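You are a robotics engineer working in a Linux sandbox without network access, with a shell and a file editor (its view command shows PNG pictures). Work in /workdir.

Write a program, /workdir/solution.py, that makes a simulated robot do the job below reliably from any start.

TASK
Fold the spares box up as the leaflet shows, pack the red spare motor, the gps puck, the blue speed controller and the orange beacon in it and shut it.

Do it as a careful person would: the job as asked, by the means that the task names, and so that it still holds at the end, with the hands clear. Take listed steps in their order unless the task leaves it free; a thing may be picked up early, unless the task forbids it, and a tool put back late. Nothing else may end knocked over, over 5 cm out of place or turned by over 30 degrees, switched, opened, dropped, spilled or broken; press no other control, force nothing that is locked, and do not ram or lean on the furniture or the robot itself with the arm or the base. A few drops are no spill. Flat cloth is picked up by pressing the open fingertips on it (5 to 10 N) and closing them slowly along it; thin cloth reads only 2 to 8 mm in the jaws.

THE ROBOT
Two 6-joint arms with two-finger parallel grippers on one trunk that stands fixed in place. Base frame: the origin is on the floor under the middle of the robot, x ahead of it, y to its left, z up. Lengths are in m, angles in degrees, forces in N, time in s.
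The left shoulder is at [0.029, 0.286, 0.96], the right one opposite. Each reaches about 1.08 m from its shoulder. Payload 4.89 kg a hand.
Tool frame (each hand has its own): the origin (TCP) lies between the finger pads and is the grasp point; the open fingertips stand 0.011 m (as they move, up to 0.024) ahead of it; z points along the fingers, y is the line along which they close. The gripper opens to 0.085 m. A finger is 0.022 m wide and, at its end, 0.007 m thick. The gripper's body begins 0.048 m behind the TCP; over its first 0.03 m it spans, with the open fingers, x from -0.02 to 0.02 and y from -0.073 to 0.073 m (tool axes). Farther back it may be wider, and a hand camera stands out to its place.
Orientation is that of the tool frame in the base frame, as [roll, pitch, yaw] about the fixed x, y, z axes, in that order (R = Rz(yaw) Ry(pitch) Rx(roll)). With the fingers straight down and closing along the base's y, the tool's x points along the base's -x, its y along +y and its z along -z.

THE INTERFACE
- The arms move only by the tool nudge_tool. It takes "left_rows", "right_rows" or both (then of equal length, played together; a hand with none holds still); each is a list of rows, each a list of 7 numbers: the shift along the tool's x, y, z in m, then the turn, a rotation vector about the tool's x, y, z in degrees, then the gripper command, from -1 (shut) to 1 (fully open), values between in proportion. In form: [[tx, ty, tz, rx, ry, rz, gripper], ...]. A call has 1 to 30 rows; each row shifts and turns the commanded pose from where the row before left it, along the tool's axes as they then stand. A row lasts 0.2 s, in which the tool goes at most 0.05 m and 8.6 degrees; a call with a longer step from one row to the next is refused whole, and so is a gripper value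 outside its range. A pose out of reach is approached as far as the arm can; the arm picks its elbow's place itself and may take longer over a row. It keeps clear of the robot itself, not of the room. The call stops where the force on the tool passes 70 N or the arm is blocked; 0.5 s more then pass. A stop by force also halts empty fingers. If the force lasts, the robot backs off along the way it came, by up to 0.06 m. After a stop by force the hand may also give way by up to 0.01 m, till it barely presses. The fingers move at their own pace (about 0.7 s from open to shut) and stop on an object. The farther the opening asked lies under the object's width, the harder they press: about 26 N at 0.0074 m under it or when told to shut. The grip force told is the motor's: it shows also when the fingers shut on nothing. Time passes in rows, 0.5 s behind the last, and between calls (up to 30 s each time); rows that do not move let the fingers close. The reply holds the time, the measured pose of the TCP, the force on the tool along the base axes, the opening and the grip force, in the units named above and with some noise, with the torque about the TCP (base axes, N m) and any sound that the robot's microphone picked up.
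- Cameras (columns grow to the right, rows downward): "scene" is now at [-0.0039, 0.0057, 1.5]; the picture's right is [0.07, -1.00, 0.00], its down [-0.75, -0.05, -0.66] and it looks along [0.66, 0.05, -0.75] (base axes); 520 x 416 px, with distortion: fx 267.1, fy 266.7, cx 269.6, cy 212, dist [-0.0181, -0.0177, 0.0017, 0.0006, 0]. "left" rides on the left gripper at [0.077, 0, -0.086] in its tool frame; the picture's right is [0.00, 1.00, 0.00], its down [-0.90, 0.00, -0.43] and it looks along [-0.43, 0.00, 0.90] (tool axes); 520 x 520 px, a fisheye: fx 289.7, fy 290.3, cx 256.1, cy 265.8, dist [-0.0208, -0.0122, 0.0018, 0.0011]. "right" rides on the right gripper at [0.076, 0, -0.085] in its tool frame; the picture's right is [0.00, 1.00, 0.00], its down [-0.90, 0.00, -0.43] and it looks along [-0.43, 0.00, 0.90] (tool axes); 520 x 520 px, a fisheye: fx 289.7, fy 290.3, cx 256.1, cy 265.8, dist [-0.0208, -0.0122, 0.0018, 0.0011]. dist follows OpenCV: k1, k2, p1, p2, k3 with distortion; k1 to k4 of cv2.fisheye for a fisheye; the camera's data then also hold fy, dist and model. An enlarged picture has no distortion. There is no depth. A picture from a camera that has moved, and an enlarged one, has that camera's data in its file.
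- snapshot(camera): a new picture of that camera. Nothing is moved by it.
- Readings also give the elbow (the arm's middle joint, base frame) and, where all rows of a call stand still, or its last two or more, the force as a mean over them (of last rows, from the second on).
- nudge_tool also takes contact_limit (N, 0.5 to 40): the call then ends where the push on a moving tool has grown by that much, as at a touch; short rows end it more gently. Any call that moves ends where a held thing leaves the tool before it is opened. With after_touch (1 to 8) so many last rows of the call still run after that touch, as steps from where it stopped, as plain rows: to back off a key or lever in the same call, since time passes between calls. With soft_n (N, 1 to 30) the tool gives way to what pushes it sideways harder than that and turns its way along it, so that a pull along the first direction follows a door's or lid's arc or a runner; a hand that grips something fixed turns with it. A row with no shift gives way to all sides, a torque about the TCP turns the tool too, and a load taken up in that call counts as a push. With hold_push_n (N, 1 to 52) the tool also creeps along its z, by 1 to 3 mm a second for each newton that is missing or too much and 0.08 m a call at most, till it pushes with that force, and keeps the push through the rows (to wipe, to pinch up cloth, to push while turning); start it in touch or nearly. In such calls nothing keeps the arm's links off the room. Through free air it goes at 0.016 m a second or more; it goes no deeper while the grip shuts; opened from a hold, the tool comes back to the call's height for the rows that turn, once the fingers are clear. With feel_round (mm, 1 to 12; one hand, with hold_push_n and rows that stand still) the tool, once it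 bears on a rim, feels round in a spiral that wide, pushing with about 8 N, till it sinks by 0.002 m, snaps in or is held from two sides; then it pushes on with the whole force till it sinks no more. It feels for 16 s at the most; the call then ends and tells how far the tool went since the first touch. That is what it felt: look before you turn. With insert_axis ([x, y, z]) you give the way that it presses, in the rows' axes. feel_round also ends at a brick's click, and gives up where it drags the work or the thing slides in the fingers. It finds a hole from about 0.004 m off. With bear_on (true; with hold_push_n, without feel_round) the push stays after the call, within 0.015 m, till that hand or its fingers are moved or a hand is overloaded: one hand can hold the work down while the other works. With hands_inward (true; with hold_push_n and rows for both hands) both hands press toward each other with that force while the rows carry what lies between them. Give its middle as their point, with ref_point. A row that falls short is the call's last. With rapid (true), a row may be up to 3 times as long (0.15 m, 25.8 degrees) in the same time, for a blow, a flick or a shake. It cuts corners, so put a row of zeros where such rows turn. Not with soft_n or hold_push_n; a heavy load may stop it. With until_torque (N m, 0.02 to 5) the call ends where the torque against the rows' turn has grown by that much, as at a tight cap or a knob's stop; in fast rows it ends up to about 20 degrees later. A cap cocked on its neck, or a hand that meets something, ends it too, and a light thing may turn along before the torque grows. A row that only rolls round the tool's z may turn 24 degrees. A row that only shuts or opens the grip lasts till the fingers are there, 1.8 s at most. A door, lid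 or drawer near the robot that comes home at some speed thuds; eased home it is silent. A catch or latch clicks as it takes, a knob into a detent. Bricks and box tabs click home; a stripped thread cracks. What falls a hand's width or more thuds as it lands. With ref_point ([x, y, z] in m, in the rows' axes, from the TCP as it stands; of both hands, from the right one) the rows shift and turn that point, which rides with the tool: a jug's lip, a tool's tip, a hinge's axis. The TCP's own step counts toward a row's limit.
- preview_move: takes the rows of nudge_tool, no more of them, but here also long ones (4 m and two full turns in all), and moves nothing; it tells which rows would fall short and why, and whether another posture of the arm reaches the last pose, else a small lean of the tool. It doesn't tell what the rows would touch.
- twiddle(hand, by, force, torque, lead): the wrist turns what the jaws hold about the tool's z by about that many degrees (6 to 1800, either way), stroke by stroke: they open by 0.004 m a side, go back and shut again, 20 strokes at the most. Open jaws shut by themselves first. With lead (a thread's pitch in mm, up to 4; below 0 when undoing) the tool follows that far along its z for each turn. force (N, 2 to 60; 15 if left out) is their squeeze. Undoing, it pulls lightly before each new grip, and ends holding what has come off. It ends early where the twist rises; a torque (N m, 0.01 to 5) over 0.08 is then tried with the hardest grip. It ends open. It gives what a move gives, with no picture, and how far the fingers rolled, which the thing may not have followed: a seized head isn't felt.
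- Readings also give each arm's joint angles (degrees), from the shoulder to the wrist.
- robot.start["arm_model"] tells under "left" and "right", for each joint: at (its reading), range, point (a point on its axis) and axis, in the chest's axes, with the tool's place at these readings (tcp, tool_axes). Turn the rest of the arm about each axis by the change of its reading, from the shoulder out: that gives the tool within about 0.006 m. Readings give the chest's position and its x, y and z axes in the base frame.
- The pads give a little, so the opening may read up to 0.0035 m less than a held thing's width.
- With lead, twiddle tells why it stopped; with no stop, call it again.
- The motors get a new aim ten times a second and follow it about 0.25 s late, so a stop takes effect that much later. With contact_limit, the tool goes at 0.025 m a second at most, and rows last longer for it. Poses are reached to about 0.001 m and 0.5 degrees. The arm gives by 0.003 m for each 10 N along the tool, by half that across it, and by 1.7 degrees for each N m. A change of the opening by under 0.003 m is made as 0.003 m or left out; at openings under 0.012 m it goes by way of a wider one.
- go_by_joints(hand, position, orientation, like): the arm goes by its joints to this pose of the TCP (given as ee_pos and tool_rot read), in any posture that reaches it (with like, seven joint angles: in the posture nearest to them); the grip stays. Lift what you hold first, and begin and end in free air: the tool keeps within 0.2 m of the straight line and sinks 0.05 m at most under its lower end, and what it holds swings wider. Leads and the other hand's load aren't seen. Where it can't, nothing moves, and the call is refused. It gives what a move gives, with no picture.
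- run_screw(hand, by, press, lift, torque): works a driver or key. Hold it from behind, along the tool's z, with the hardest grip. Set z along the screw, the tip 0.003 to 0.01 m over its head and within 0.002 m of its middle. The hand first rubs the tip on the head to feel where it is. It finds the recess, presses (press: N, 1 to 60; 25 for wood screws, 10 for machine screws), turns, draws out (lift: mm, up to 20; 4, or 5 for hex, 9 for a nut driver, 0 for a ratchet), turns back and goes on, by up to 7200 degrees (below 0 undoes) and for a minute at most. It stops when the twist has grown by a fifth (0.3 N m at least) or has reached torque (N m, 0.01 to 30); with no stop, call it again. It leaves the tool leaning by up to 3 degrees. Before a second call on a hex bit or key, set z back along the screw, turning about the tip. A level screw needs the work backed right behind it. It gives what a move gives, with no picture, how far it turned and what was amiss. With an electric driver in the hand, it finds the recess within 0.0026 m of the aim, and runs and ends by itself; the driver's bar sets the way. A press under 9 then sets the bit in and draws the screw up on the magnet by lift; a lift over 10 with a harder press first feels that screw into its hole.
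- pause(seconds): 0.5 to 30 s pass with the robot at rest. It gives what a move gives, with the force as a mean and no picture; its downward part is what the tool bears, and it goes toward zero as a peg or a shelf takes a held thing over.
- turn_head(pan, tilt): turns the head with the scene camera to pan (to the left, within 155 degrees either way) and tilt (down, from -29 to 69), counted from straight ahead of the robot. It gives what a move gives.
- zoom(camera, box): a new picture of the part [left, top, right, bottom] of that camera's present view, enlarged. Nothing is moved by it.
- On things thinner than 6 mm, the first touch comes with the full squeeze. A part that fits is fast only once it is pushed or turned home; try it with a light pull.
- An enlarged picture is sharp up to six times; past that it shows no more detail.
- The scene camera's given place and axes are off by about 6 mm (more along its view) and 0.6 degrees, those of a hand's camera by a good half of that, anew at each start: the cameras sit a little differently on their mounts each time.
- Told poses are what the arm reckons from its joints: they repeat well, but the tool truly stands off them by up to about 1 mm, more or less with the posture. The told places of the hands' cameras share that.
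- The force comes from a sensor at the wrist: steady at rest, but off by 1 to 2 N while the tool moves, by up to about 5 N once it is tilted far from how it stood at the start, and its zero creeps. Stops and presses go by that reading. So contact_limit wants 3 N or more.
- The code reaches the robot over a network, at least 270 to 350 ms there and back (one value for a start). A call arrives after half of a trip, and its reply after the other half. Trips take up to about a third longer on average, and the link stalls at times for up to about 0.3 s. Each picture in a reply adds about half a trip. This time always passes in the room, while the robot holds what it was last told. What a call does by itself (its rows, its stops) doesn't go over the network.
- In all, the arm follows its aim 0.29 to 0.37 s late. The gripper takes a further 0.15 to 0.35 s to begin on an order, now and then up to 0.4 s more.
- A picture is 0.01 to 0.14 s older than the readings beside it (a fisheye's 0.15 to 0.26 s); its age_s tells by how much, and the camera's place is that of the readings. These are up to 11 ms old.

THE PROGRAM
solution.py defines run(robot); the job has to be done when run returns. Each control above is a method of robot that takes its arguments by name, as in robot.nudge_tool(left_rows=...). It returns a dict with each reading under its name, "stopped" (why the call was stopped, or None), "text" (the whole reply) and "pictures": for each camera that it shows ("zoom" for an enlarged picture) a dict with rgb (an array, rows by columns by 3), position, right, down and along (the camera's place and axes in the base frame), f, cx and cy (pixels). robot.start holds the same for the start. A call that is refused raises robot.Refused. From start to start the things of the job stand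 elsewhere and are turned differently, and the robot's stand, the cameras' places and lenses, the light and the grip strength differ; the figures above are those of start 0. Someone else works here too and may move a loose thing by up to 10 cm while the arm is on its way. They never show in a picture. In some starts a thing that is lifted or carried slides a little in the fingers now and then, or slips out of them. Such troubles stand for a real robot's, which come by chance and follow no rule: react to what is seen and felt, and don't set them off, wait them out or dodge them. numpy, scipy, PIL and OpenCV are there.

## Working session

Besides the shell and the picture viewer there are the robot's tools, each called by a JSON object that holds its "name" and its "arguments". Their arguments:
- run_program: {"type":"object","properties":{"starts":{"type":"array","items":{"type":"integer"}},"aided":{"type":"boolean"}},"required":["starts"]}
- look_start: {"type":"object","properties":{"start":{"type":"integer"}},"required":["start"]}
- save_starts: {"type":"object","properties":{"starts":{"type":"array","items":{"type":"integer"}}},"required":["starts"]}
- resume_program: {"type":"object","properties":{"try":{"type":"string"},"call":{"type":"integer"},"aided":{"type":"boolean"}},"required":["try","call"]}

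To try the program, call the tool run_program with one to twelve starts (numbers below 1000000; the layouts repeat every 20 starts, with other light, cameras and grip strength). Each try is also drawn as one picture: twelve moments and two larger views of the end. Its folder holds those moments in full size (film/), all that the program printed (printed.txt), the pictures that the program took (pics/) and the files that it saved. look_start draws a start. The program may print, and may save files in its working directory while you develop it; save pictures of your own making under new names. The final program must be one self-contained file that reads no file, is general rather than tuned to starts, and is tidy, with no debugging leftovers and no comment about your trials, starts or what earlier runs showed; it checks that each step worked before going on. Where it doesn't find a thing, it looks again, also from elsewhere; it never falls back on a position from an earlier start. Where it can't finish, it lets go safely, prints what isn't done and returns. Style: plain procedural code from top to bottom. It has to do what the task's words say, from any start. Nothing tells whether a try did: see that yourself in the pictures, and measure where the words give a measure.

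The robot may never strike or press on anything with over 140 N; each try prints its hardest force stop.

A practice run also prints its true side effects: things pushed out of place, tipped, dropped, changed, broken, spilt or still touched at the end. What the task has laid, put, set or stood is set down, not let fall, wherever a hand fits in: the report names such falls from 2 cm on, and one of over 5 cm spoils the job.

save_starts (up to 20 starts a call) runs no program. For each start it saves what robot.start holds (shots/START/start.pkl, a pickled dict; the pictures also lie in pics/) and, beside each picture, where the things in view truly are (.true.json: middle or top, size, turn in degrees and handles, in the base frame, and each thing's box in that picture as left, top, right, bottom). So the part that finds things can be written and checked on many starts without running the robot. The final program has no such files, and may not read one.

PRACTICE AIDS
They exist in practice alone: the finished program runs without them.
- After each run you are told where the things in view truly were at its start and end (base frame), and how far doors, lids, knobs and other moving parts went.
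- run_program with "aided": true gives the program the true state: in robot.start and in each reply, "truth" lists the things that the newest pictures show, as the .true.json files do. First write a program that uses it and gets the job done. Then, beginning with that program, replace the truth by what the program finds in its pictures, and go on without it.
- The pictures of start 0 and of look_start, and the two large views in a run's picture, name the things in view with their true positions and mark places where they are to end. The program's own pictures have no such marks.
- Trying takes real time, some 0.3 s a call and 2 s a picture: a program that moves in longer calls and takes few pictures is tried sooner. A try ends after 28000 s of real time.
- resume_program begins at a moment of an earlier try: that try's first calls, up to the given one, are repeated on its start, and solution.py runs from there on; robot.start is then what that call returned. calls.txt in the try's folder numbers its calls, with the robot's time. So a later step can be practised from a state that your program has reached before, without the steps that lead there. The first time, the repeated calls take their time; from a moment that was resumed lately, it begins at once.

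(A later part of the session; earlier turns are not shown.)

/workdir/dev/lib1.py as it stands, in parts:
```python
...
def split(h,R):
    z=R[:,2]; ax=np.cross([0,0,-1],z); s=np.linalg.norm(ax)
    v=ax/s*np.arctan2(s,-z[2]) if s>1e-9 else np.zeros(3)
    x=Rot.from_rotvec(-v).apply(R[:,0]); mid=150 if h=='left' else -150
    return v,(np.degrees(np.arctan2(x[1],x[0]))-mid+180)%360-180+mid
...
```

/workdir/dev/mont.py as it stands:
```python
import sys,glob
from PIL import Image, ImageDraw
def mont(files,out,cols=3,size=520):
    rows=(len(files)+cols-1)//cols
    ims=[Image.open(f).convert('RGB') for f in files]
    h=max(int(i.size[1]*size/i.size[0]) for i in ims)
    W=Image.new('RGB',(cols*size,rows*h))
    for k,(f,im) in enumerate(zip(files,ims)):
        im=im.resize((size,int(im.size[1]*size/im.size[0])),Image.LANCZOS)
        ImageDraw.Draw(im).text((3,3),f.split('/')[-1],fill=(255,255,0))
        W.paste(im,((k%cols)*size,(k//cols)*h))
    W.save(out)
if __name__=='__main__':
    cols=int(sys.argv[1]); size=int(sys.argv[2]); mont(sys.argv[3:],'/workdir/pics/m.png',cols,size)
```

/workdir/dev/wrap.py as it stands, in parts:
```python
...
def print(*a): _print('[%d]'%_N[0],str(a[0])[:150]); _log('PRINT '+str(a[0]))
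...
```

```bash
cd /workdir; cat src/e_spares.py
```

```text
# ---------------------------------------------------------------- moving the spares

# A zone is (thing, X from, X to, Y from, Y to, height): a block that is fixed in the thing's frame.
FLAT_BOX = [(BOX, -140, 140, -133, 262, 3), (BOX, -88, 88, -182, 308, 3)]
FINGER_ROOM = [(BOX, -168, 168, -13, 13, 3), (BOX, -157, 157, 198, 224, 3), (BOX, -13, 13, -210, 338, 3)]
OPEN_BOX = [(BOX, -94, -89, -79, 79, 52), (BOX, 89, 94, -79, 79, 52), (BOX, -94, 94, -79, -67, 52),
            (BOX, -94, 94, 70, 130, 52), (BOX, -90, 90, 100, 170, 120), (BOX, -90, 90, 140, 230, 175)]


def zone_of(spare):
    length, width = spare['size']
    return spare, -length / 2, length / 2, -width / 2, width / 2, TALLEST_SPARE


def zones_but(spare):
    return [zone_of(other) for other in SPARES if other is not spare]


def radius(spare):
    length, width = spare['size']
    return length / 2 if length == width else np.hypot(length, width) / 2


def local(thing, points):
    return (np.asarray(points, float)[..., :2] - origin(thing)[:2]) @ axes(thing)[:2, :2]


def gap(points, zones, frame=None):
    """The level distance from each point to the nearest zone."""
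    gaps = [np.full(np.shape(points)[:-1], 999.0)]
    for thing, x0, x1, y0, y1, _ in zones:
        p = local(frame or thing, points)
        gaps.append(np.linalg.norm(p - np.clip(p, (x0, y0), (x1, y1)), axis=-1))
    return np.min(gaps, 0)


def room_for_gripper(place, camera, width, tips, zones):
    """How far the upright gripper, with its fingertips that high, stays from the zones."""
    parts = [(82, 0, 30, 107), (-43, 0, 25, 108), (0, 0, 45, 100)]
    for side in (-1, 1):
        parts += [(0, side * (width / 2 + 3), 11, 0), (0, side * (width / 2 + 17), 14, 42), (0, side * 60, 18, 80)]
    return np.min([gap(place + x * unit(camera) + y * unit(camera + 90), [z for z in zones if z[5] > tips + up]) - size
                   for x, y, size, up in parts], 0)


def hand_for(*places):
    """The hand that stays farthest from its reach's end and from the other, parked hand; and how far."""
    slack = {hand: min(min(LOW_REACH - np.linalg.norm(place[:2] - SHOULDERS[hand]),
                           np.linalg.norm(place[:2] - PARKING[other]) - 220) for place in places)
             for hand, other in (HANDS, HANDS[::-1])}
    return max(slack.items(), key=lambda item: item[1])


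def best_grasp(spare, hand, zones):
    """The camera's azimuth and the spare's width for the grasp that has most room."""
    length, width = spare['size']
    if length == width:
        grasps = [(camera, width) for camera in range(0, 360, 15)]
    else:
        grasps = [(spare['yaw'] + a, length if a % 180 else width) for a in (0, 90, 180, 270)]

    def merit(grasp):
        camera, across = grasp
        room = room_for_gripper(origin(spare)[:2], camera, across + 18, 4, zones)
        off = abs(wrap(camera - (165 if hand == 'left' else -165)))
        return min(room, 12) - 0.03 * off - 20 * (off > 140) - 5 * (across > width)
    return max(grasps, key=merit)


def find_spares(spares):
    """Finds the spares on the table with the head camera; where that fails or has misled, with the hands'."""
    region = TABLE['middle'] + (30, 0), TABLE['half'] + (40, 15)
    stand_aside()
    from_head, from_hands = [table_picture()], []
    for spare in spares:
        found = find_spare(spare, from_head, *region)
        if spare.pop('missed', False) or not found:
            from_hands = from_hands or look_closer()
            if not find_spare(spare, from_hands, *region) and not found:
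                raise Trouble(f'the {spare["name"]} is not to be seen')


def look_closer():
    """Pictures of the far and the near half of the table from both hands."""
    pictures = []
    for x in TABLE['near'] + np.array([360, 160]):
        travel({hand: overhead(hand, on_table(x, TABLE['middle'][1] + 200 * side, 240, 180, SHUT), 260)
                for hand, side in zip(HANDS, (1, -1))}, 260, still=2)
        pictures += [hand_picture(hand) for hand in HANDS]
    return pictures


def draw_clear(spare, hand, camera, zones):
    """Draws a spare, with the fingertips on its top, away from what leaves no room to grip it."""
    start = origin(spare)[:2]
    way = max(map(unit, range(0, 360, 15)), key=lambda d: gap(start + 10 * d, zones) + gap(start + 30 * d, zones))
    move({hand: shifted(hand, (0, 0, 0), SHUT)}, still=4)
    move({hand: on_table(*(start + 4 * way), TALLEST_SPARE + 10, camera, SHUT)}, step=25)
    touch_down(hand, 20)
    place, R, _ = AIM[hand]
    move({hand: (place + [*(25 * way), 0], R, SHUT)}, step=5, hold_push_n=3)
    move({hand: shifted(hand, (0, 0, 60))}, step=20)


def pick_up(spare, hand, zones, height):
    """Grips a spare where it lies, coming in at that height; returns the camera's azimuth and the width."""
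    camera, width = best_grasp(spare, hand, zones)
    look = 75
    while room_for_gripper(origin(spare)[:2], camera, width + 20, look - 10, zones) < 0:
        look += 20
    travel({**parking(), hand: on_table(spare['x'], spare['y'], look, camera, width + 20)}, height, still=2)
    take_stock()
    if not find_spare(spare, [hand_picture(hand)], origin(spare), (25, 25)):
        spare['missed'] = True
        raise Trouble(f'the {spare["name"]} is not where it was seen')
    camera, width = best_grasp(spare, hand, zones)
    move({hand: swing(hand, AIM[hand], on_table(spare['x'], spare['y'], look, camera, width + 20))}, angle=8.5)
    lying = spare['z'] - BOX['z']
    if room_for_gripper(origin(spare)[:2], camera, width + 20, lying + 3, zones) < 2:
        draw_clear(spare, hand, camera, zones)
        raise Trouble(f'the {spare["name"]} had to be drawn clear')
    move({hand: on_table(spare['x'], spare['y'], lying + TALLEST_SPARE + 12, camera, width + 20)}, step=25)
    place, R, _ = on_table(spare['x'], spare['y'], lying + 3, camera, width)
    if move({hand: (place, R, width + 20)}, step=5, contact_limit=8) and tip_height(hand) > lying + 11:
        raise Trouble(f'the fingers did not get down beside the {spare["name"]}')
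    move({hand: shifted(hand, (0, 0, 0), SHUT)}, still=5)
    if not 12 < opening(hand) < width + 6:
        move({hand: shifted(hand, (0, 0, 0), width + 20)}, still=4)
        raise Trouble(f'the grip missed the {spare["name"]}')
    return camera, opening(hand)


def carry(spare, hand, width, cameras, target, zones):
    """Takes a gripped spare to just over the target, never higher than what lies in between demands."""
    start = origin(spare)[:2]
    first, last = (lean_and_roll(hand, upright(camera))[3] for camera in cameras)
    stops = []
    for t in np.linspace(0, 1, int(max(np.linalg.norm(target - start) / 20, abs(last - first) / 8)) + 2):
        place, camera, height = start + (target - start) * t, first + (last - first) * t, 0
        while min(room_for_gripper(place, camera, width, height, zones),
                  gap(place, [z for z in zones if z[5] > height]) - radius(spare)) < 5:
            height += 6
        stops.append((*place, height + 20, camera))
    way = [on_table(x, y, max(stop[2] for stop in stops[max(0, k - 1):k + 2]), camera, width)
           for k, (x, y, _, camera) in enumerate(stops)] + [on_table(*target, 21, last, width)]
    move({hand: [(place, R, SHUT) for place, R, _ in way]}, step=30, angle=8.5)
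    if opening(hand) < 10:
        raise Trouble(f'the {spare["name"]} has slipped from the fingers')


def set_down():
    """If a hand holds something, lowers that till it stands, and lets go."""
    for hand in HANDS:
        width = opening(hand)
        if AIM[hand][2] == SHUT and width > 10:
            move({hand: shifted(hand, (0, 0, -tip_height(hand) - 3))}, step=3, contact_limit=4)
            move({hand: shifted(hand, (0, 0, 0), min(width + 12, OPEN))}, still=4)
            move({hand: shifted(hand, (0, 0, 60))}, step=20)


def lie_on_the_way(goal, points):
    """The distance from points to what the flat box covers on its way to the goal, and needs there."""
    gaps = [gap(points, FINGER_ROOM, goal)]
    for t in np.linspace(0, 1, 8):
        gaps.append(gap(points, FLAT_BOX, part_way(goal, t)))
    return np.min(gaps, 0)


def part_way(goal, t):
    return dict(BOX, x=BOX['x'] + (goal['x'] - BOX['x']) * t, y=BOX['y'] + (goal['y'] - BOX['y']) * t,
                yaw=BOX['yaw'] + wrap(goal['yaw'] - BOX['yaw']) * t)


def in_the_way(goal):
    return [spare for spare in SPARES if lie_on_the_way(goal, origin(spare)) < radius(spare) + 10]


def work_place():
    """Where to fold: square to the table, just inside its near edge, with the fewest spares in the way."""
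    flip = BOX['flip']
    middles = np.arange(max(TABLE['right'] + 280, -70), min(TABLE['left'] - 280, 70) + 1, 5)
    goals = [dict(BOX, x=max(TABLE['near'] + 158, 505), y=y + 65 * flip, yaw=180.0 if flip > 0 else 0.0)
             for y in (middles if len(middles) else [TABLE['middle'][1]])]
    return min(goals, key=lambda g: 300 * len(in_the_way(g)) + abs(g['y'] - 65 * flip) + 0.2 * abs(g['y'] - BOX['y']))


def put_aside(spare, goal):
    """Moves a spare to the nearest free spot of the table that the box will not need."""
    spots = plan_grid((TABLE['near'] + 175, TABLE['middle'][1]), (135, TABLE['half'][1] - 32), 8, 0)
    spots = spots.reshape(-1, 3)[:, :2]
    room = np.minimum(lie_on_the_way(goal, spots) - 20, gap(spots, zones_but(spare)) - 35) - radius(spare)
    room = np.minimum(room, [5 * hand_for(origin(spare), spot)[1] for spot in spots])
    spot = spots[np.argmax(np.minimum(room, 0) - 0.02 * np.linalg.norm(spots - origin(spare)[:2], axis=1))]
    hand = hand_for(origin(spare), spot)[0]
    zones = zones_but(spare) + [(BOX, -140, 140, -133, 308, box_height())]
    camera, width = pick_up(spare, hand, zones, box_height() + 150)
    carry(spare, hand, width, (camera, camera), spot, zones)


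def clear_the_way(goal):
    """Puts aside the spares that lie where the box or the fingers have to go."""
    for _ in range(10):
        if not in_the_way(goal):
            return
        try:
            put_aside(in_the_way(goal)[0], goal)
        except Trouble as trouble:
            print(f'While making room: {trouble}.')
        set_down()
        find_spares(SPARES)
    raise Trouble('there is no room to fold')


def is_near(goal, slack=1):
    off = np.abs([*local(goal, origin(BOX)), wrap(BOX['yaw'] - goal['yaw'])])
    return bool(np.all(off < slack * np.array([5, 10, 2])))


def slide_box(goal):
    """Slides the box with a fingertip near each end, till it lies at the goal."""
    spots = {ROLE['front']: ((0, -110 if BOX['front'] < 5 else -20), -90), ROLE['rear']: ((0, 245), 90)}
    for _ in range(8):
        locate([box_picture()])
        if is_near(goal):
            return
        approach({hand: at((*spot, 10), upright(camera)) for hand, (spot, camera) in spots.items()}, 90)
        move({hand: shifted(hand, (0, 0, -9.5)) for hand in spots}, step=4, still=1)
        # The fingers slip on the card, most of all in turning it, so they go farther than it has to.
        pivot = axes(BOX) @ [0, 65, 0]
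        shift = 1.4 * (origin(goal) + axes(goal) @ [0, 65, 0] - origin(BOX) - pivot)
        spin = 1.9 * wrap(goal['yaw'] - BOX['yaw'])
        share = min(1, 130 / (np.linalg.norm(shift) + 3 * abs(spin)))
        middle = origin(BOX) + pivot
        move({hand: [(middle + t * shift + turn([0, 0, t * spin]) @ (AIM[hand][0] - middle),
                      turn([0, 0, t * spin / 2]) @ AIM[hand][1], SHUT) for t in np.linspace(0, share, 5)[1:]]
              for hand in spots}, step=10, hold_push_n=6)
        move({hand: shifted(hand, (0, 0, 70)) for hand in spots}, step=25, still=2)
        take_stock()
        BOX.update(part_way(goal, 0.9 * share))
        search(BOX, box_picture(), origin(BOX), (80, 80), BOX['yaw'] + np.arange(-24, 25, 3), 4)
    locate([box_picture()])
    if not is_near(goal, 2):
        raise Trouble('the box does not slide into place')


def make_room():
    """Clears the table round the box, and slides the box to its work place unless it lies near enough."""
    stand_aside()
    picture = table_picture()
    locate([picture])
    if 'near' not in TABLE:
        find_table(picture)
    find_spares(SPARES)
    goal = work_place()
    started = BOX['side+'] > 8
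    if started and (BOX['floor'] > 8 or is_near(dict(goal, y=BOX['y']), 3) and abs(BOX['y'] - goal['y']) < 60):
        goal = dict(BOX)
    clear_the_way(goal)
    slide_box(goal)
```

```bash
cd /workdir; cat > dev/inbox.py <<'E'
"""last look into the box before the lid is shut, per run"""
import sys,glob,os,re
sys.path.insert(0,'/workdir/dev')
from mont import mont
out=[]
for run in sys.argv[1:]:
    fs=sorted(glob.glob(run+'/pics/*.png'),key=lambda f:int(os.path.basename(f).split('_')[0]))
    num=lambda f:int(os.path.basename(f).split('_')[0])
    best=None
    for i in range(len(fs)-2):
        a,b,c=fs[i:i+3]
        if 'zoom' in a and 'zoom' not in b and num(b)==num(a)+1 and 'zoom' in c and num(c)<=num(b)+3: best=b
    out.append(best); print(run,best)
mont(out,'/workdir/pics/m.png',4,400)
E
python3 dev/inbox.py runs/049_*
```

```text
runs/049_start200 runs/049_start200/pics/430_right.png
runs/049_start202 runs/049_start202/pics/357_left.png
runs/049_start203 runs/049_start203/pics/392_left.png
runs/049_start205 runs/049_start205/pics/398_left.png
runs/049_start206 runs/049_start206/pics/509_left.png
runs/049_start207 runs/049_start207/pics/377_left.png
runs/049_start208 runs/049_start208/pics/397_right.png
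runs/049_start209 runs/049_start209/pics/412_right.png
runs/049_start210 runs/049_start210/pics/406_left.png
runs/049_start212 runs/049_start212/pics/413_left.png
runs/049_start215 runs/049_start215/pics/405_left.png
runs/049_start219 runs/049_start219/pics/399_left.png
```

View /workdir/pics/m.png

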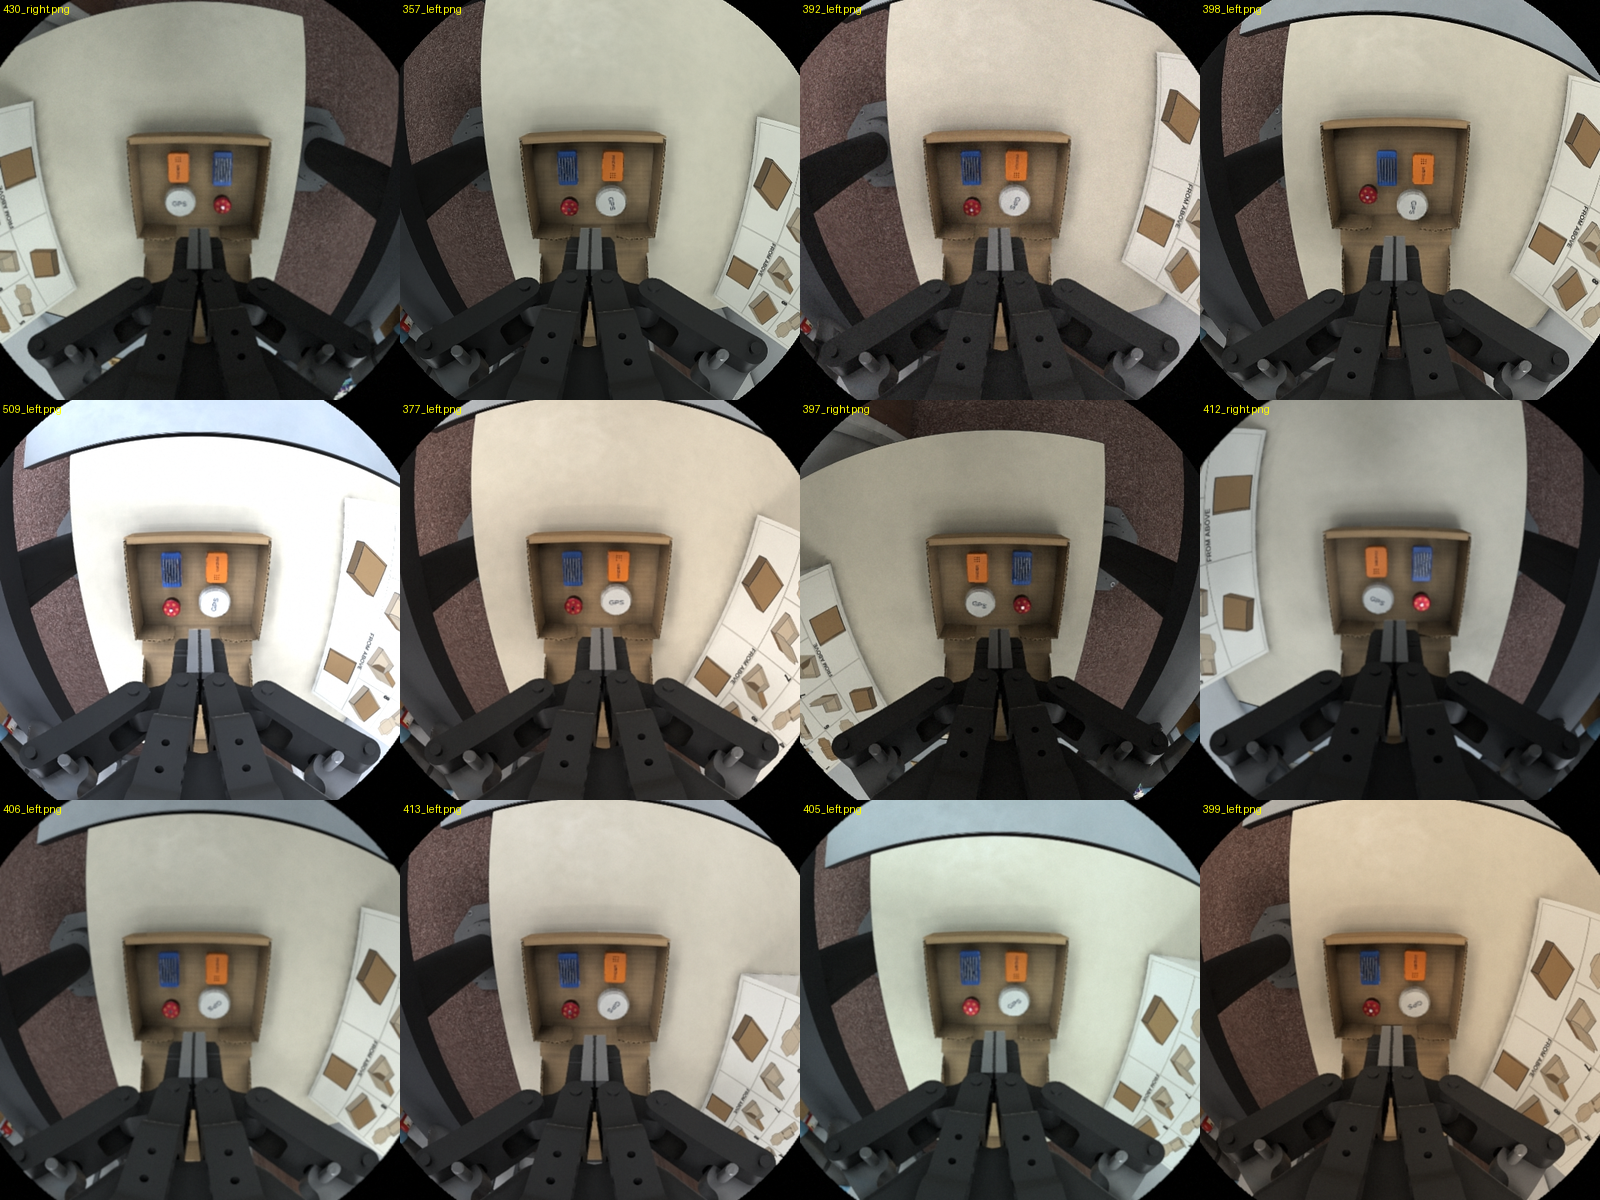

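```bash
cd /workdir; R=runs/049_start205; ls $R/pics | grep png | sort -n | awk -F_ '$1>290' | tr '\n' ' '; python3 - <<'E'
import glob,os,sys
sys.path.insert(0,'/workdir/dev')
from mont import mont
fs=sorted(glob.glob('/workdir/runs/049_start205/pics/*.png'),key=lambda f:int(os.path.basename(f).split('_')[0]))
fs=[f for f in fs if int(os.path.basename(f).split('_')[0])>300]
print(len(fs)); mont(fs[-36:],'/workdir/pics/m.png',6,300)
E
```

```text
297_zoom.png 298_left.png 299_right.png 301_zoom.png 302_left.png 304_zoom.png 306_right.png 314_zoom.png 315_left.png 317_zoom.png 319_right.png 331_zoom.png 332_left.png 334_zoom.png 336_right.png 349_zoom.png 350_left.png 353_zoom.png 355_right.png 365_zoom.png 366_left.png 368_zoom.png 371_left.png 381_zoom.png 382_left.png 384_zoom.png 386_left.png 397_zoom.png 398_left.png 400_zoom.png 401_zoom.png 403_zoom.png 404_left.png 405_right.png 407_zoom.png 426_zoom.png 427_left.png 428_right.png 35
```

View /workdir/pics/m.png

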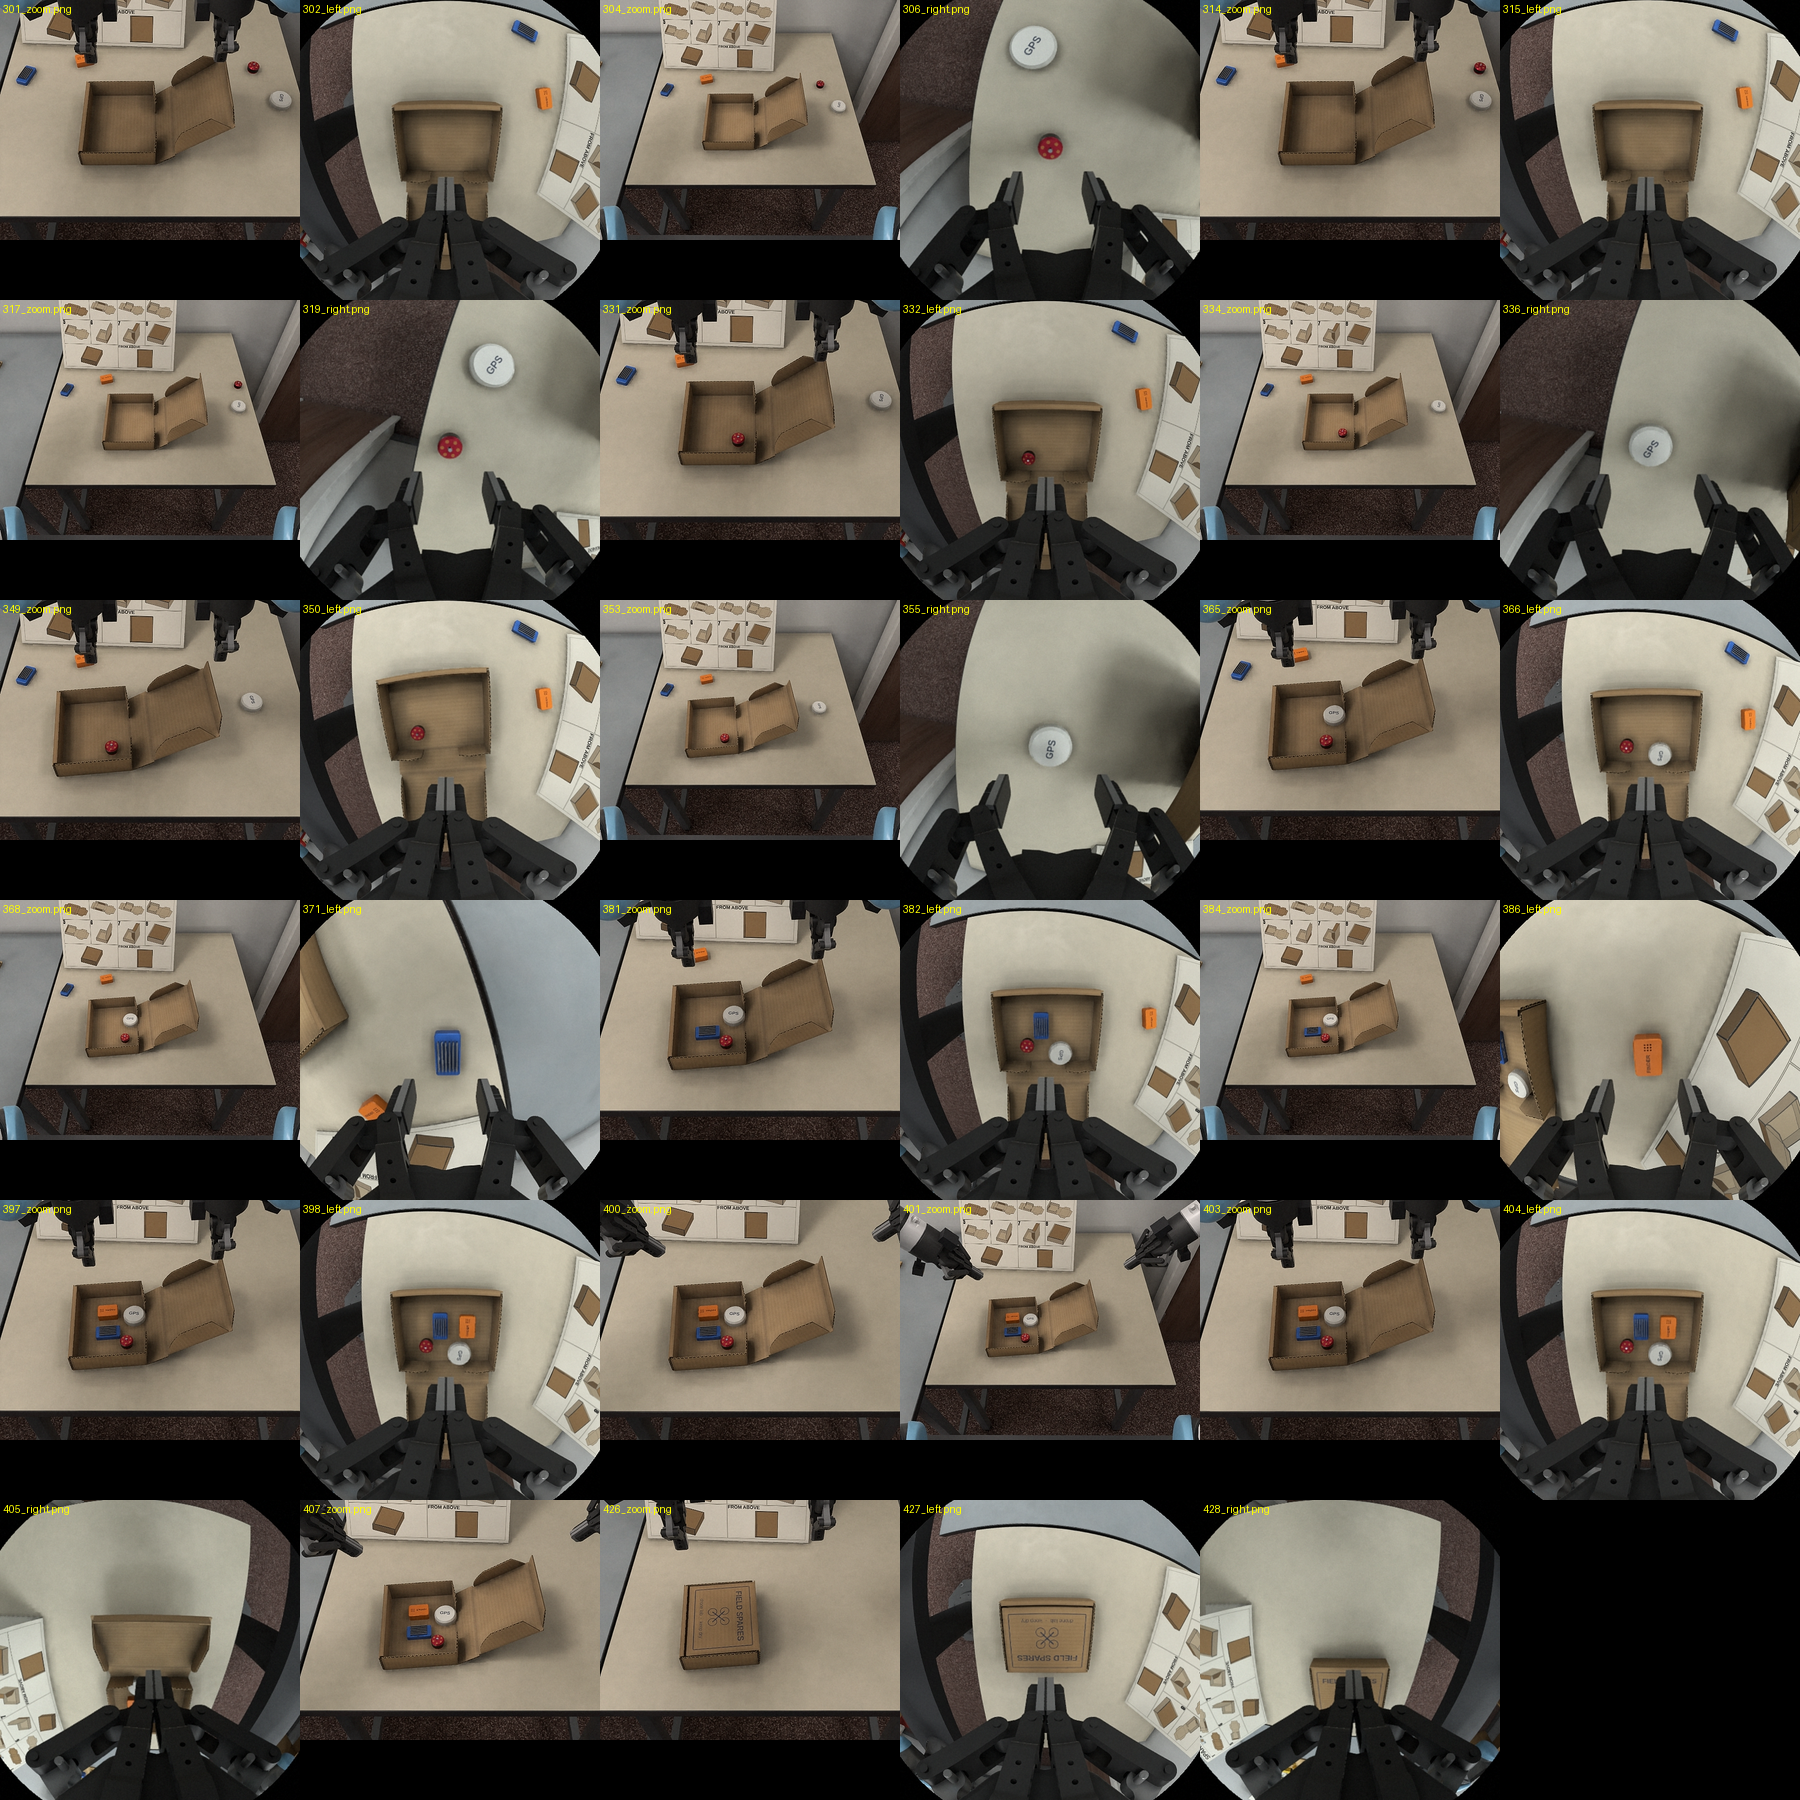

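```bash
cd /workdir; python3 - <<'E'
import glob,os,sys
sys.path.insert(0,'/workdir/dev')
from mont import mont
n=lambda f:int(os.path.basename(f).split('_')[0])
a=sorted(glob.glob('/workdir/runs/049_start200/pics/*.png'),key=n); a=[f for f in a if 350<n(f)<400]
b=sorted(glob.glob('/workdir/runs/049_start203/pics/*.png'),key=n); b=[f for f in b if 325<n(f)<393]
print(len(a),len(b)); mont(a+b,'/workdir/pics/m.png',6,300)
E
awk '$1>283 && $1<325' runs/049_start205/calls.txt | tr '\n' ';'; cat dev/x_resume.py; cat dev/mk.sh; cat dev/wrap.py
```

```text
15 18
284 622.1 s nudge_tool;285 622.4 s zoom;286 622.9 s snapshot;287 626.7 s nudge_tool;288 627.1 s zoom;289 630.3 s nudge_tool;290 630.6 s snapshot;291 632.0 s nudge_tool;292 633.4 s nudge_tool;293 635.6 s nudge_tool;294 638.4 s nudge_tool;295 641.6 s nudge_tool;296 648.6 s nudge_tool;297 655.6 s nudge_tool;298 657.0 s nudge_tool;299 659.6 s nudge_tool;300 661.2 s nudge_tool;301 665.6 s nudge_tool;302 665.9 s zoom;303 666.4 s snapshot;304 670.3 s nudge_tool;305 670.6 s zoom;306 674.1 s nudge_tool;307 674.4 s snapshot;308 675.8 s nudge_tool;309 677.2 s nudge_tool;310 679.4 s nudge_tool;311 682.2 s nudge_tool;312 688.9 s nudge_tool;313 691.2 s nudge_tool;314 693.7 s nudge_tool;315 695.3 s nudge_tool;316 699.9 s nudge_tool;317 700.2 s zoom;318 700.7 s snapshot;319 704.9 s nudge_tool;320 705.3 s zoom;321 708.7 s nudge_tool;322 709.0 s snapshot;323 710.4 s nudge_tool;324 711.8 s nudge_tool;def _restore(run,n):
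    S=_pickle.loads(_STATE)
    BOX.update(S['BOX']); TABLE.update(S['TABLE']); ROLE.update(S['ROLE'])
    if 'TC' in S: TABLE['colour']=S['TC']['scene']
    for k in MOUNTS: MOUNTS[k][:]=S['MOUNTS'][k]
    for s,t in zip(SPARES,S['SPARES']): s.update(t)
    AIM.update(S['AIM']); take_stock(); LINK['heard']='click click'
    LINK['scene']=prepare(call('snapshot',camera='scene')['pictures']['scene'],'scene')
mk () 
{ 
    python3 -c "print('_STATE=',open('runs/$1/st_$2.pkl','rb').read())" > /tmp/st.py;
    cat /tmp/st.py dev/x_resume.py $3 > /tmp/x.py;
    sh dev/b.sh /tmp/x.py
}


# ======== development only ========
import sys as _sys, pickle as _pickle, traceback as _tb, os as _os, copy as _copy
_LOG=open('log.txt','a'); _N=[0]; _TRUTH={}
def _log(s): _LOG.write('[%d %.0f] %s\n'%(_N[0],LINK['reply']['t'],s)); _LOG.flush()
_print=print
def print(*a): _print('[%d]'%_N[0],str(a[0])[:150]); _log('PRINT '+str(a[0]))
def _who(k=2):
    f=_sys._getframe(k); out=[]
    while f and len(out)<2:
        if not f.f_code.co_name.startswith(('_','<')): out.append('%s:%d'%(f.f_code.co_name,f.f_lineno))
        f=f.f_back
    return '<'.join(out)
_call=call
def _save():
    try: _pickle.dump(dict(BOX={k:v for k,v in BOX.items() if k!='panels'},SPARES=[{k:v for k,v in s.items() if k!='panels'} for s in SPARES],TABLE=TABLE,MOUNTS=MOUNTS,ROLE=ROLE,AIM=AIM,truth=_TRUTH.get('now'),who=_who(3)),open('st_%03d.pkl'%_N[0],'wb'))
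    except Exception as e: _log('save %r'%e)
def call(control,**a):
    _N[0]+=1
    r=_call(control,**a)
    if control in ('zoom','snapshot'):
        T=r.get('truth') or []
        if isinstance(T,dict): T=T.get('things',[])
        if _TRUTH.get('n')!=_N[0]-1: _TRUTH['now']={}
        _TRUTH['n']=_N[0]; _TRUTH['now'].update({t['name'].replace('spares box ',''):t for t in T}); _save()
    for l in r['text'].splitlines():
        if l.startswith('heard'): _log(l+' in '+_who())
    return r
_f=lambda v:','.join('%.1f'%x for x in v)
_move=move
def move(ways,*a,**k):
    res='?'
    try:
        res=_move(ways,*a,**k); return res
    except Trouble as e:
        res='TROUBLE '+str(e)[:200]+' '+' '.join(l for l in LINK['reply']['text'].splitlines() if 'out of reach' in l)[:250]; raise
    finally:
        if 'x' in BOX:
            s=_who()
            for h in HANDS:
                p,R=measured(h); tip=(p+R[:,2]*finger_length(AIM[h][2])-origin(BOX))@axes(BOX)
                if h in ways: s+=' |%s %s e %s F %s w%.0f'%(h[0],_f(tip),_f((p-AIM[h][0])@axes(BOX)),_f(force(h)),opening(h))
                elif np.linalg.norm(force(h))>4: s+=' |%s F %s'%(h[0],_f(force(h)))
            _log(s+(' '+str(res) if res else ''))
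def _names():
    near,far=('right','left') if BOX['flip']>0 else ('left','right')
    M={'front':'front wall','top':'wall top','inner':'inner wall','back':'back wall','lid':'lid','flap':'lid flap'}
    for a,w in (('+',near),('-',far)): M.update({'side'+a:w+' side','wing'+a:w+' lid wing','front ear'+a:w+' front ear','back ear'+a:w+' back ear'})
    return M
def _compare(tag):
    T=_TRUTH.get('now') or {}; s='%s at %.0f,%.0f,%.1f z%.1f'%(tag,BOX['x'],BOX['y'],wrap(BOX['yaw']),BOX['z']); M=_names(); P=frames(BOX); D=[]; Q=[]
    tilt=T.get('spares box',{}).get('tilt',0)
    for n,t in M.items():
        tr=T.get(t,{}).get('now')
        if tr is not None and n=='back': tr-=tilt
        if BOX[n] or (tr and abs(tr)>2): s+=' %s %.0f/%s'%(n.replace(' ear','E'),BOX[n],'?' if tr is None else '%.0f'%tr)
        if t in T and n in ('front','back','side+','side-','lid','flap'):
            part=BOX['panels'][n]; R,p=P[part['parent']]; q=R@part['crease']+p; D.append((q-1000*np.array(T[t]['pivot']))@axes(BOX)); Q.append((q-origin(BOX))@axes(BOX))
    if BOX['floor'] or tilt: s+=' tilt %.0f/%d'%(BOX['floor'],tilt)
    if D: s+=' ERR %s max %.1f'%(_f(np.mean(D,0)[:2]),np.abs(np.array(D)[:,:2]).max())
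    _log(s)
def _after(name,fn):
    g=globals()[name]
    def _w(*a,**k):
        r=g(*a,**k); fn(r,*a,**k); return r
    globals()[name]=_w
_after('survey',lambda r,names,*a:_compare('SURVEY %s q%.2f'%(names,r)))
_after('calibrate',lambda r:(_compare('CALIB'),_log(' '.join('%s %s'%(n,_f(m)) for n,m in MOUNTS.items()))))
_after('locate',lambda r,p:_compare('locate') if len(p)==1 else None)
_after('find_table',lambda r,p:_log('TABLE %s'%TABLE))
_after('work_place',lambda r:_log('GOAL %.0f %.0f %s'%(r['x'],r['y'],[s['colour'] for s in in_the_way(r)])))
def _sp(r,s,p,*a):
    t=(_TRUTH.get('now') or {}).get(s['name'])
    _log('SPARE %s %s %s'%(s['colour'],p[0]['camera']+str(len(p)),r)+(' at %.0f,%.0f'%(s['x'],s['y']) if r else '')+(' err %s'%_f([s['x']-1000*t['centre'][0],s['y']-1000*t['centre'][1],wrap(s['yaw']-t['yaw'],180)*(s['size'][0]!=s['size'][1])]) if t and r else '')+(' true %s tilt %s'%(t['centre'],t.get('tilt')) if t else ''))
_after('find_spare',_sp)
_run=run
def run(robot):
    try: _run(robot)
    except Exception: _log(_tb.format_exc()); _print(_tb.format_exc()[-200:])
    _print('end t',LINK['reply']['t'])
```

View /workdir/pics/m.png

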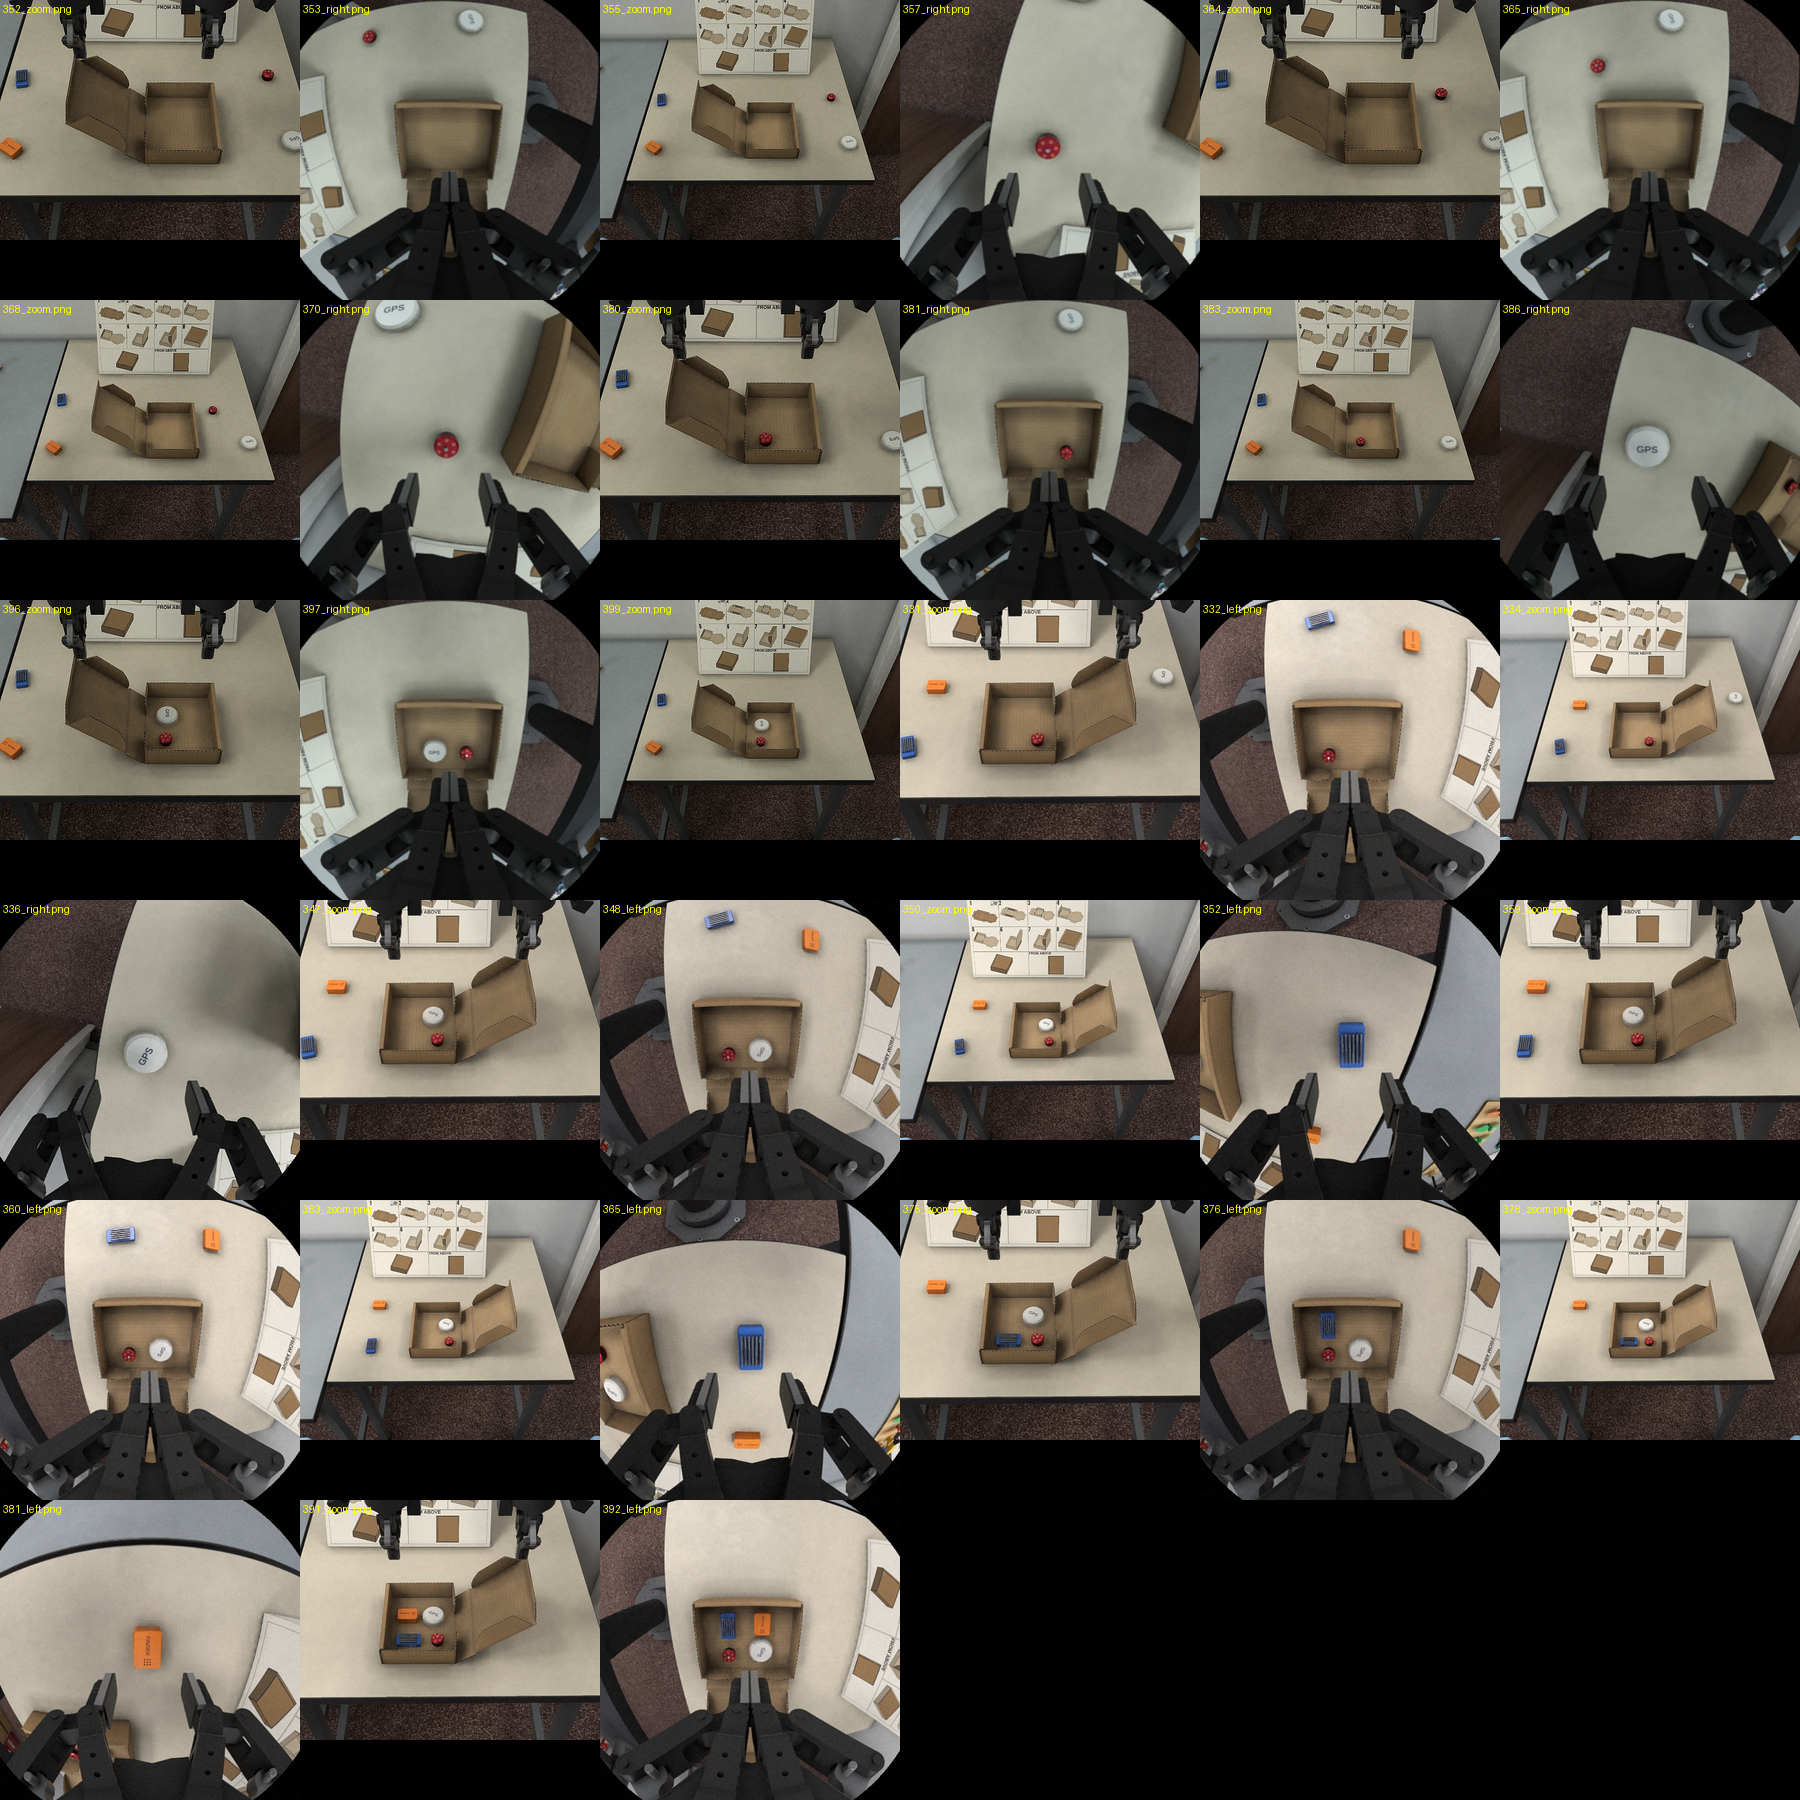

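```bash
cd /workdir; python3 - <<'E'
import glob,os,sys
sys.path.insert(0,'/workdir/dev')
from mont import mont
n=lambda f:int(os.path.basename(f).split('_')[0])
a=sorted(glob.glob('/workdir/runs/049_start206/pics/*.png'),key=n)
print(' '.join(os.path.basename(f)[:-4] for f in a))
for r in ('200','219'):
    b=sorted(glob.glob('/workdir/runs/049_start%s/pics/*.png'%r),key=n)
    print(r,' '.join(os.path.basename(f)[:-4] for f in b if n(f)<200))
E
```

```text
000_scene 000_left 000_right 003_scene 004_zoom 006_zoom 012_left 013_right 015_left 017_right 018_zoom 021_zoom 023_zoom 026_right 039_zoom 041_left 055_zoom 056_zoom 059_zoom 065_zoom 066_zoom 069_zoom 075_zoom 076_zoom 078_zoom 085_zoom 086_zoom 088_zoom 094_zoom 095_zoom 098_zoom 104_zoom 105_zoom 107_zoom 113_zoom 114_zoom 116_zoom 122_zoom 123_zoom 126_left 127_right 129_left 130_right 131_zoom 134_zoom 151_zoom 152_left 153_right 155_zoom 170_zoom 171_left 172_right 174_zoom 191_zoom 192_left 193_right 195_zoom 211_zoom 212_left 213_right 215_zoom 236_zoom 237_left 238_right 240_zoom 263_zoom 264_left 265_right 267_zoom 273_zoom 278_zoom 283_zoom 284_left 286_right 288_zoom 310_zoom 311_left 312_right 315_zoom 317_zoom 318_zoom 320_zoom 341_zoom 342_left 343_right 345_zoom 351_zoom 352_left 353_right 355_zoom 369_zoom 370_left 371_right 373_zoom 388_zoom 389_left 390_right 392_zoom 408_zoom 409_left 410_right 412_zoom 429_zoom 430_left 431_right 433_zoom 441_zoom 442_left 443_right 445_zoom 446_left 448_zoom 450_right 461_zoom 462_left 464_zoom 466_right 477_zoom 478_left 480_zoom 482_left 492_zoom 493_left 496_zoom 498_left 508_zoom 509_left 511_zoom 513_zoom 532_zoom 533_left 534_right
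200 000_scene 000_left 000_right 003_scene 004_zoom 006_zoom 012_left 013_right 015_left 017_right 018_zoom 021_zoom 023_zoom 026_left 039_zoom 042_left 055_zoom 056_zoom 059_zoom 065_zoom 066_zoom 068_zoom 075_zoom 076_zoom 079_left 080_right 082_left 083_right 085_zoom 087_zoom 105_zoom 106_left 107_right 109_zoom 111_zoom 113_zoom 115_zoom 132_zoom 133_left 134_right 137_zoom 153_zoom 154_left 155_right 158_zoom 174_zoom 175_left 176_right 179_zoom 195_zoom 196_left 197_right 199_zoom
219 000_scene 000_left 000_right 003_scene 004_zoom 006_zoom 012_left 013_right 016_left 017_right 018_zoom 021_zoom 023_zoom 024_zoom 027_zoom 033_zoom 034_zoom 036_zoom 043_zoom 044_zoom 046_zoom 053_zoom 054_zoom 057_left 058_right 061_left 062_right 063_zoom 066_zoom 084_zoom 085_left 086_right 088_zoom 106_zoom 107_left 108_right 110_zoom 112_zoom 113_zoom 116_zoom 133_zoom 134_left 135_right 138_zoom 154_zoom 155_left 156_right 159_zoom 176_zoom 177_left 178_right 180_zoom
```

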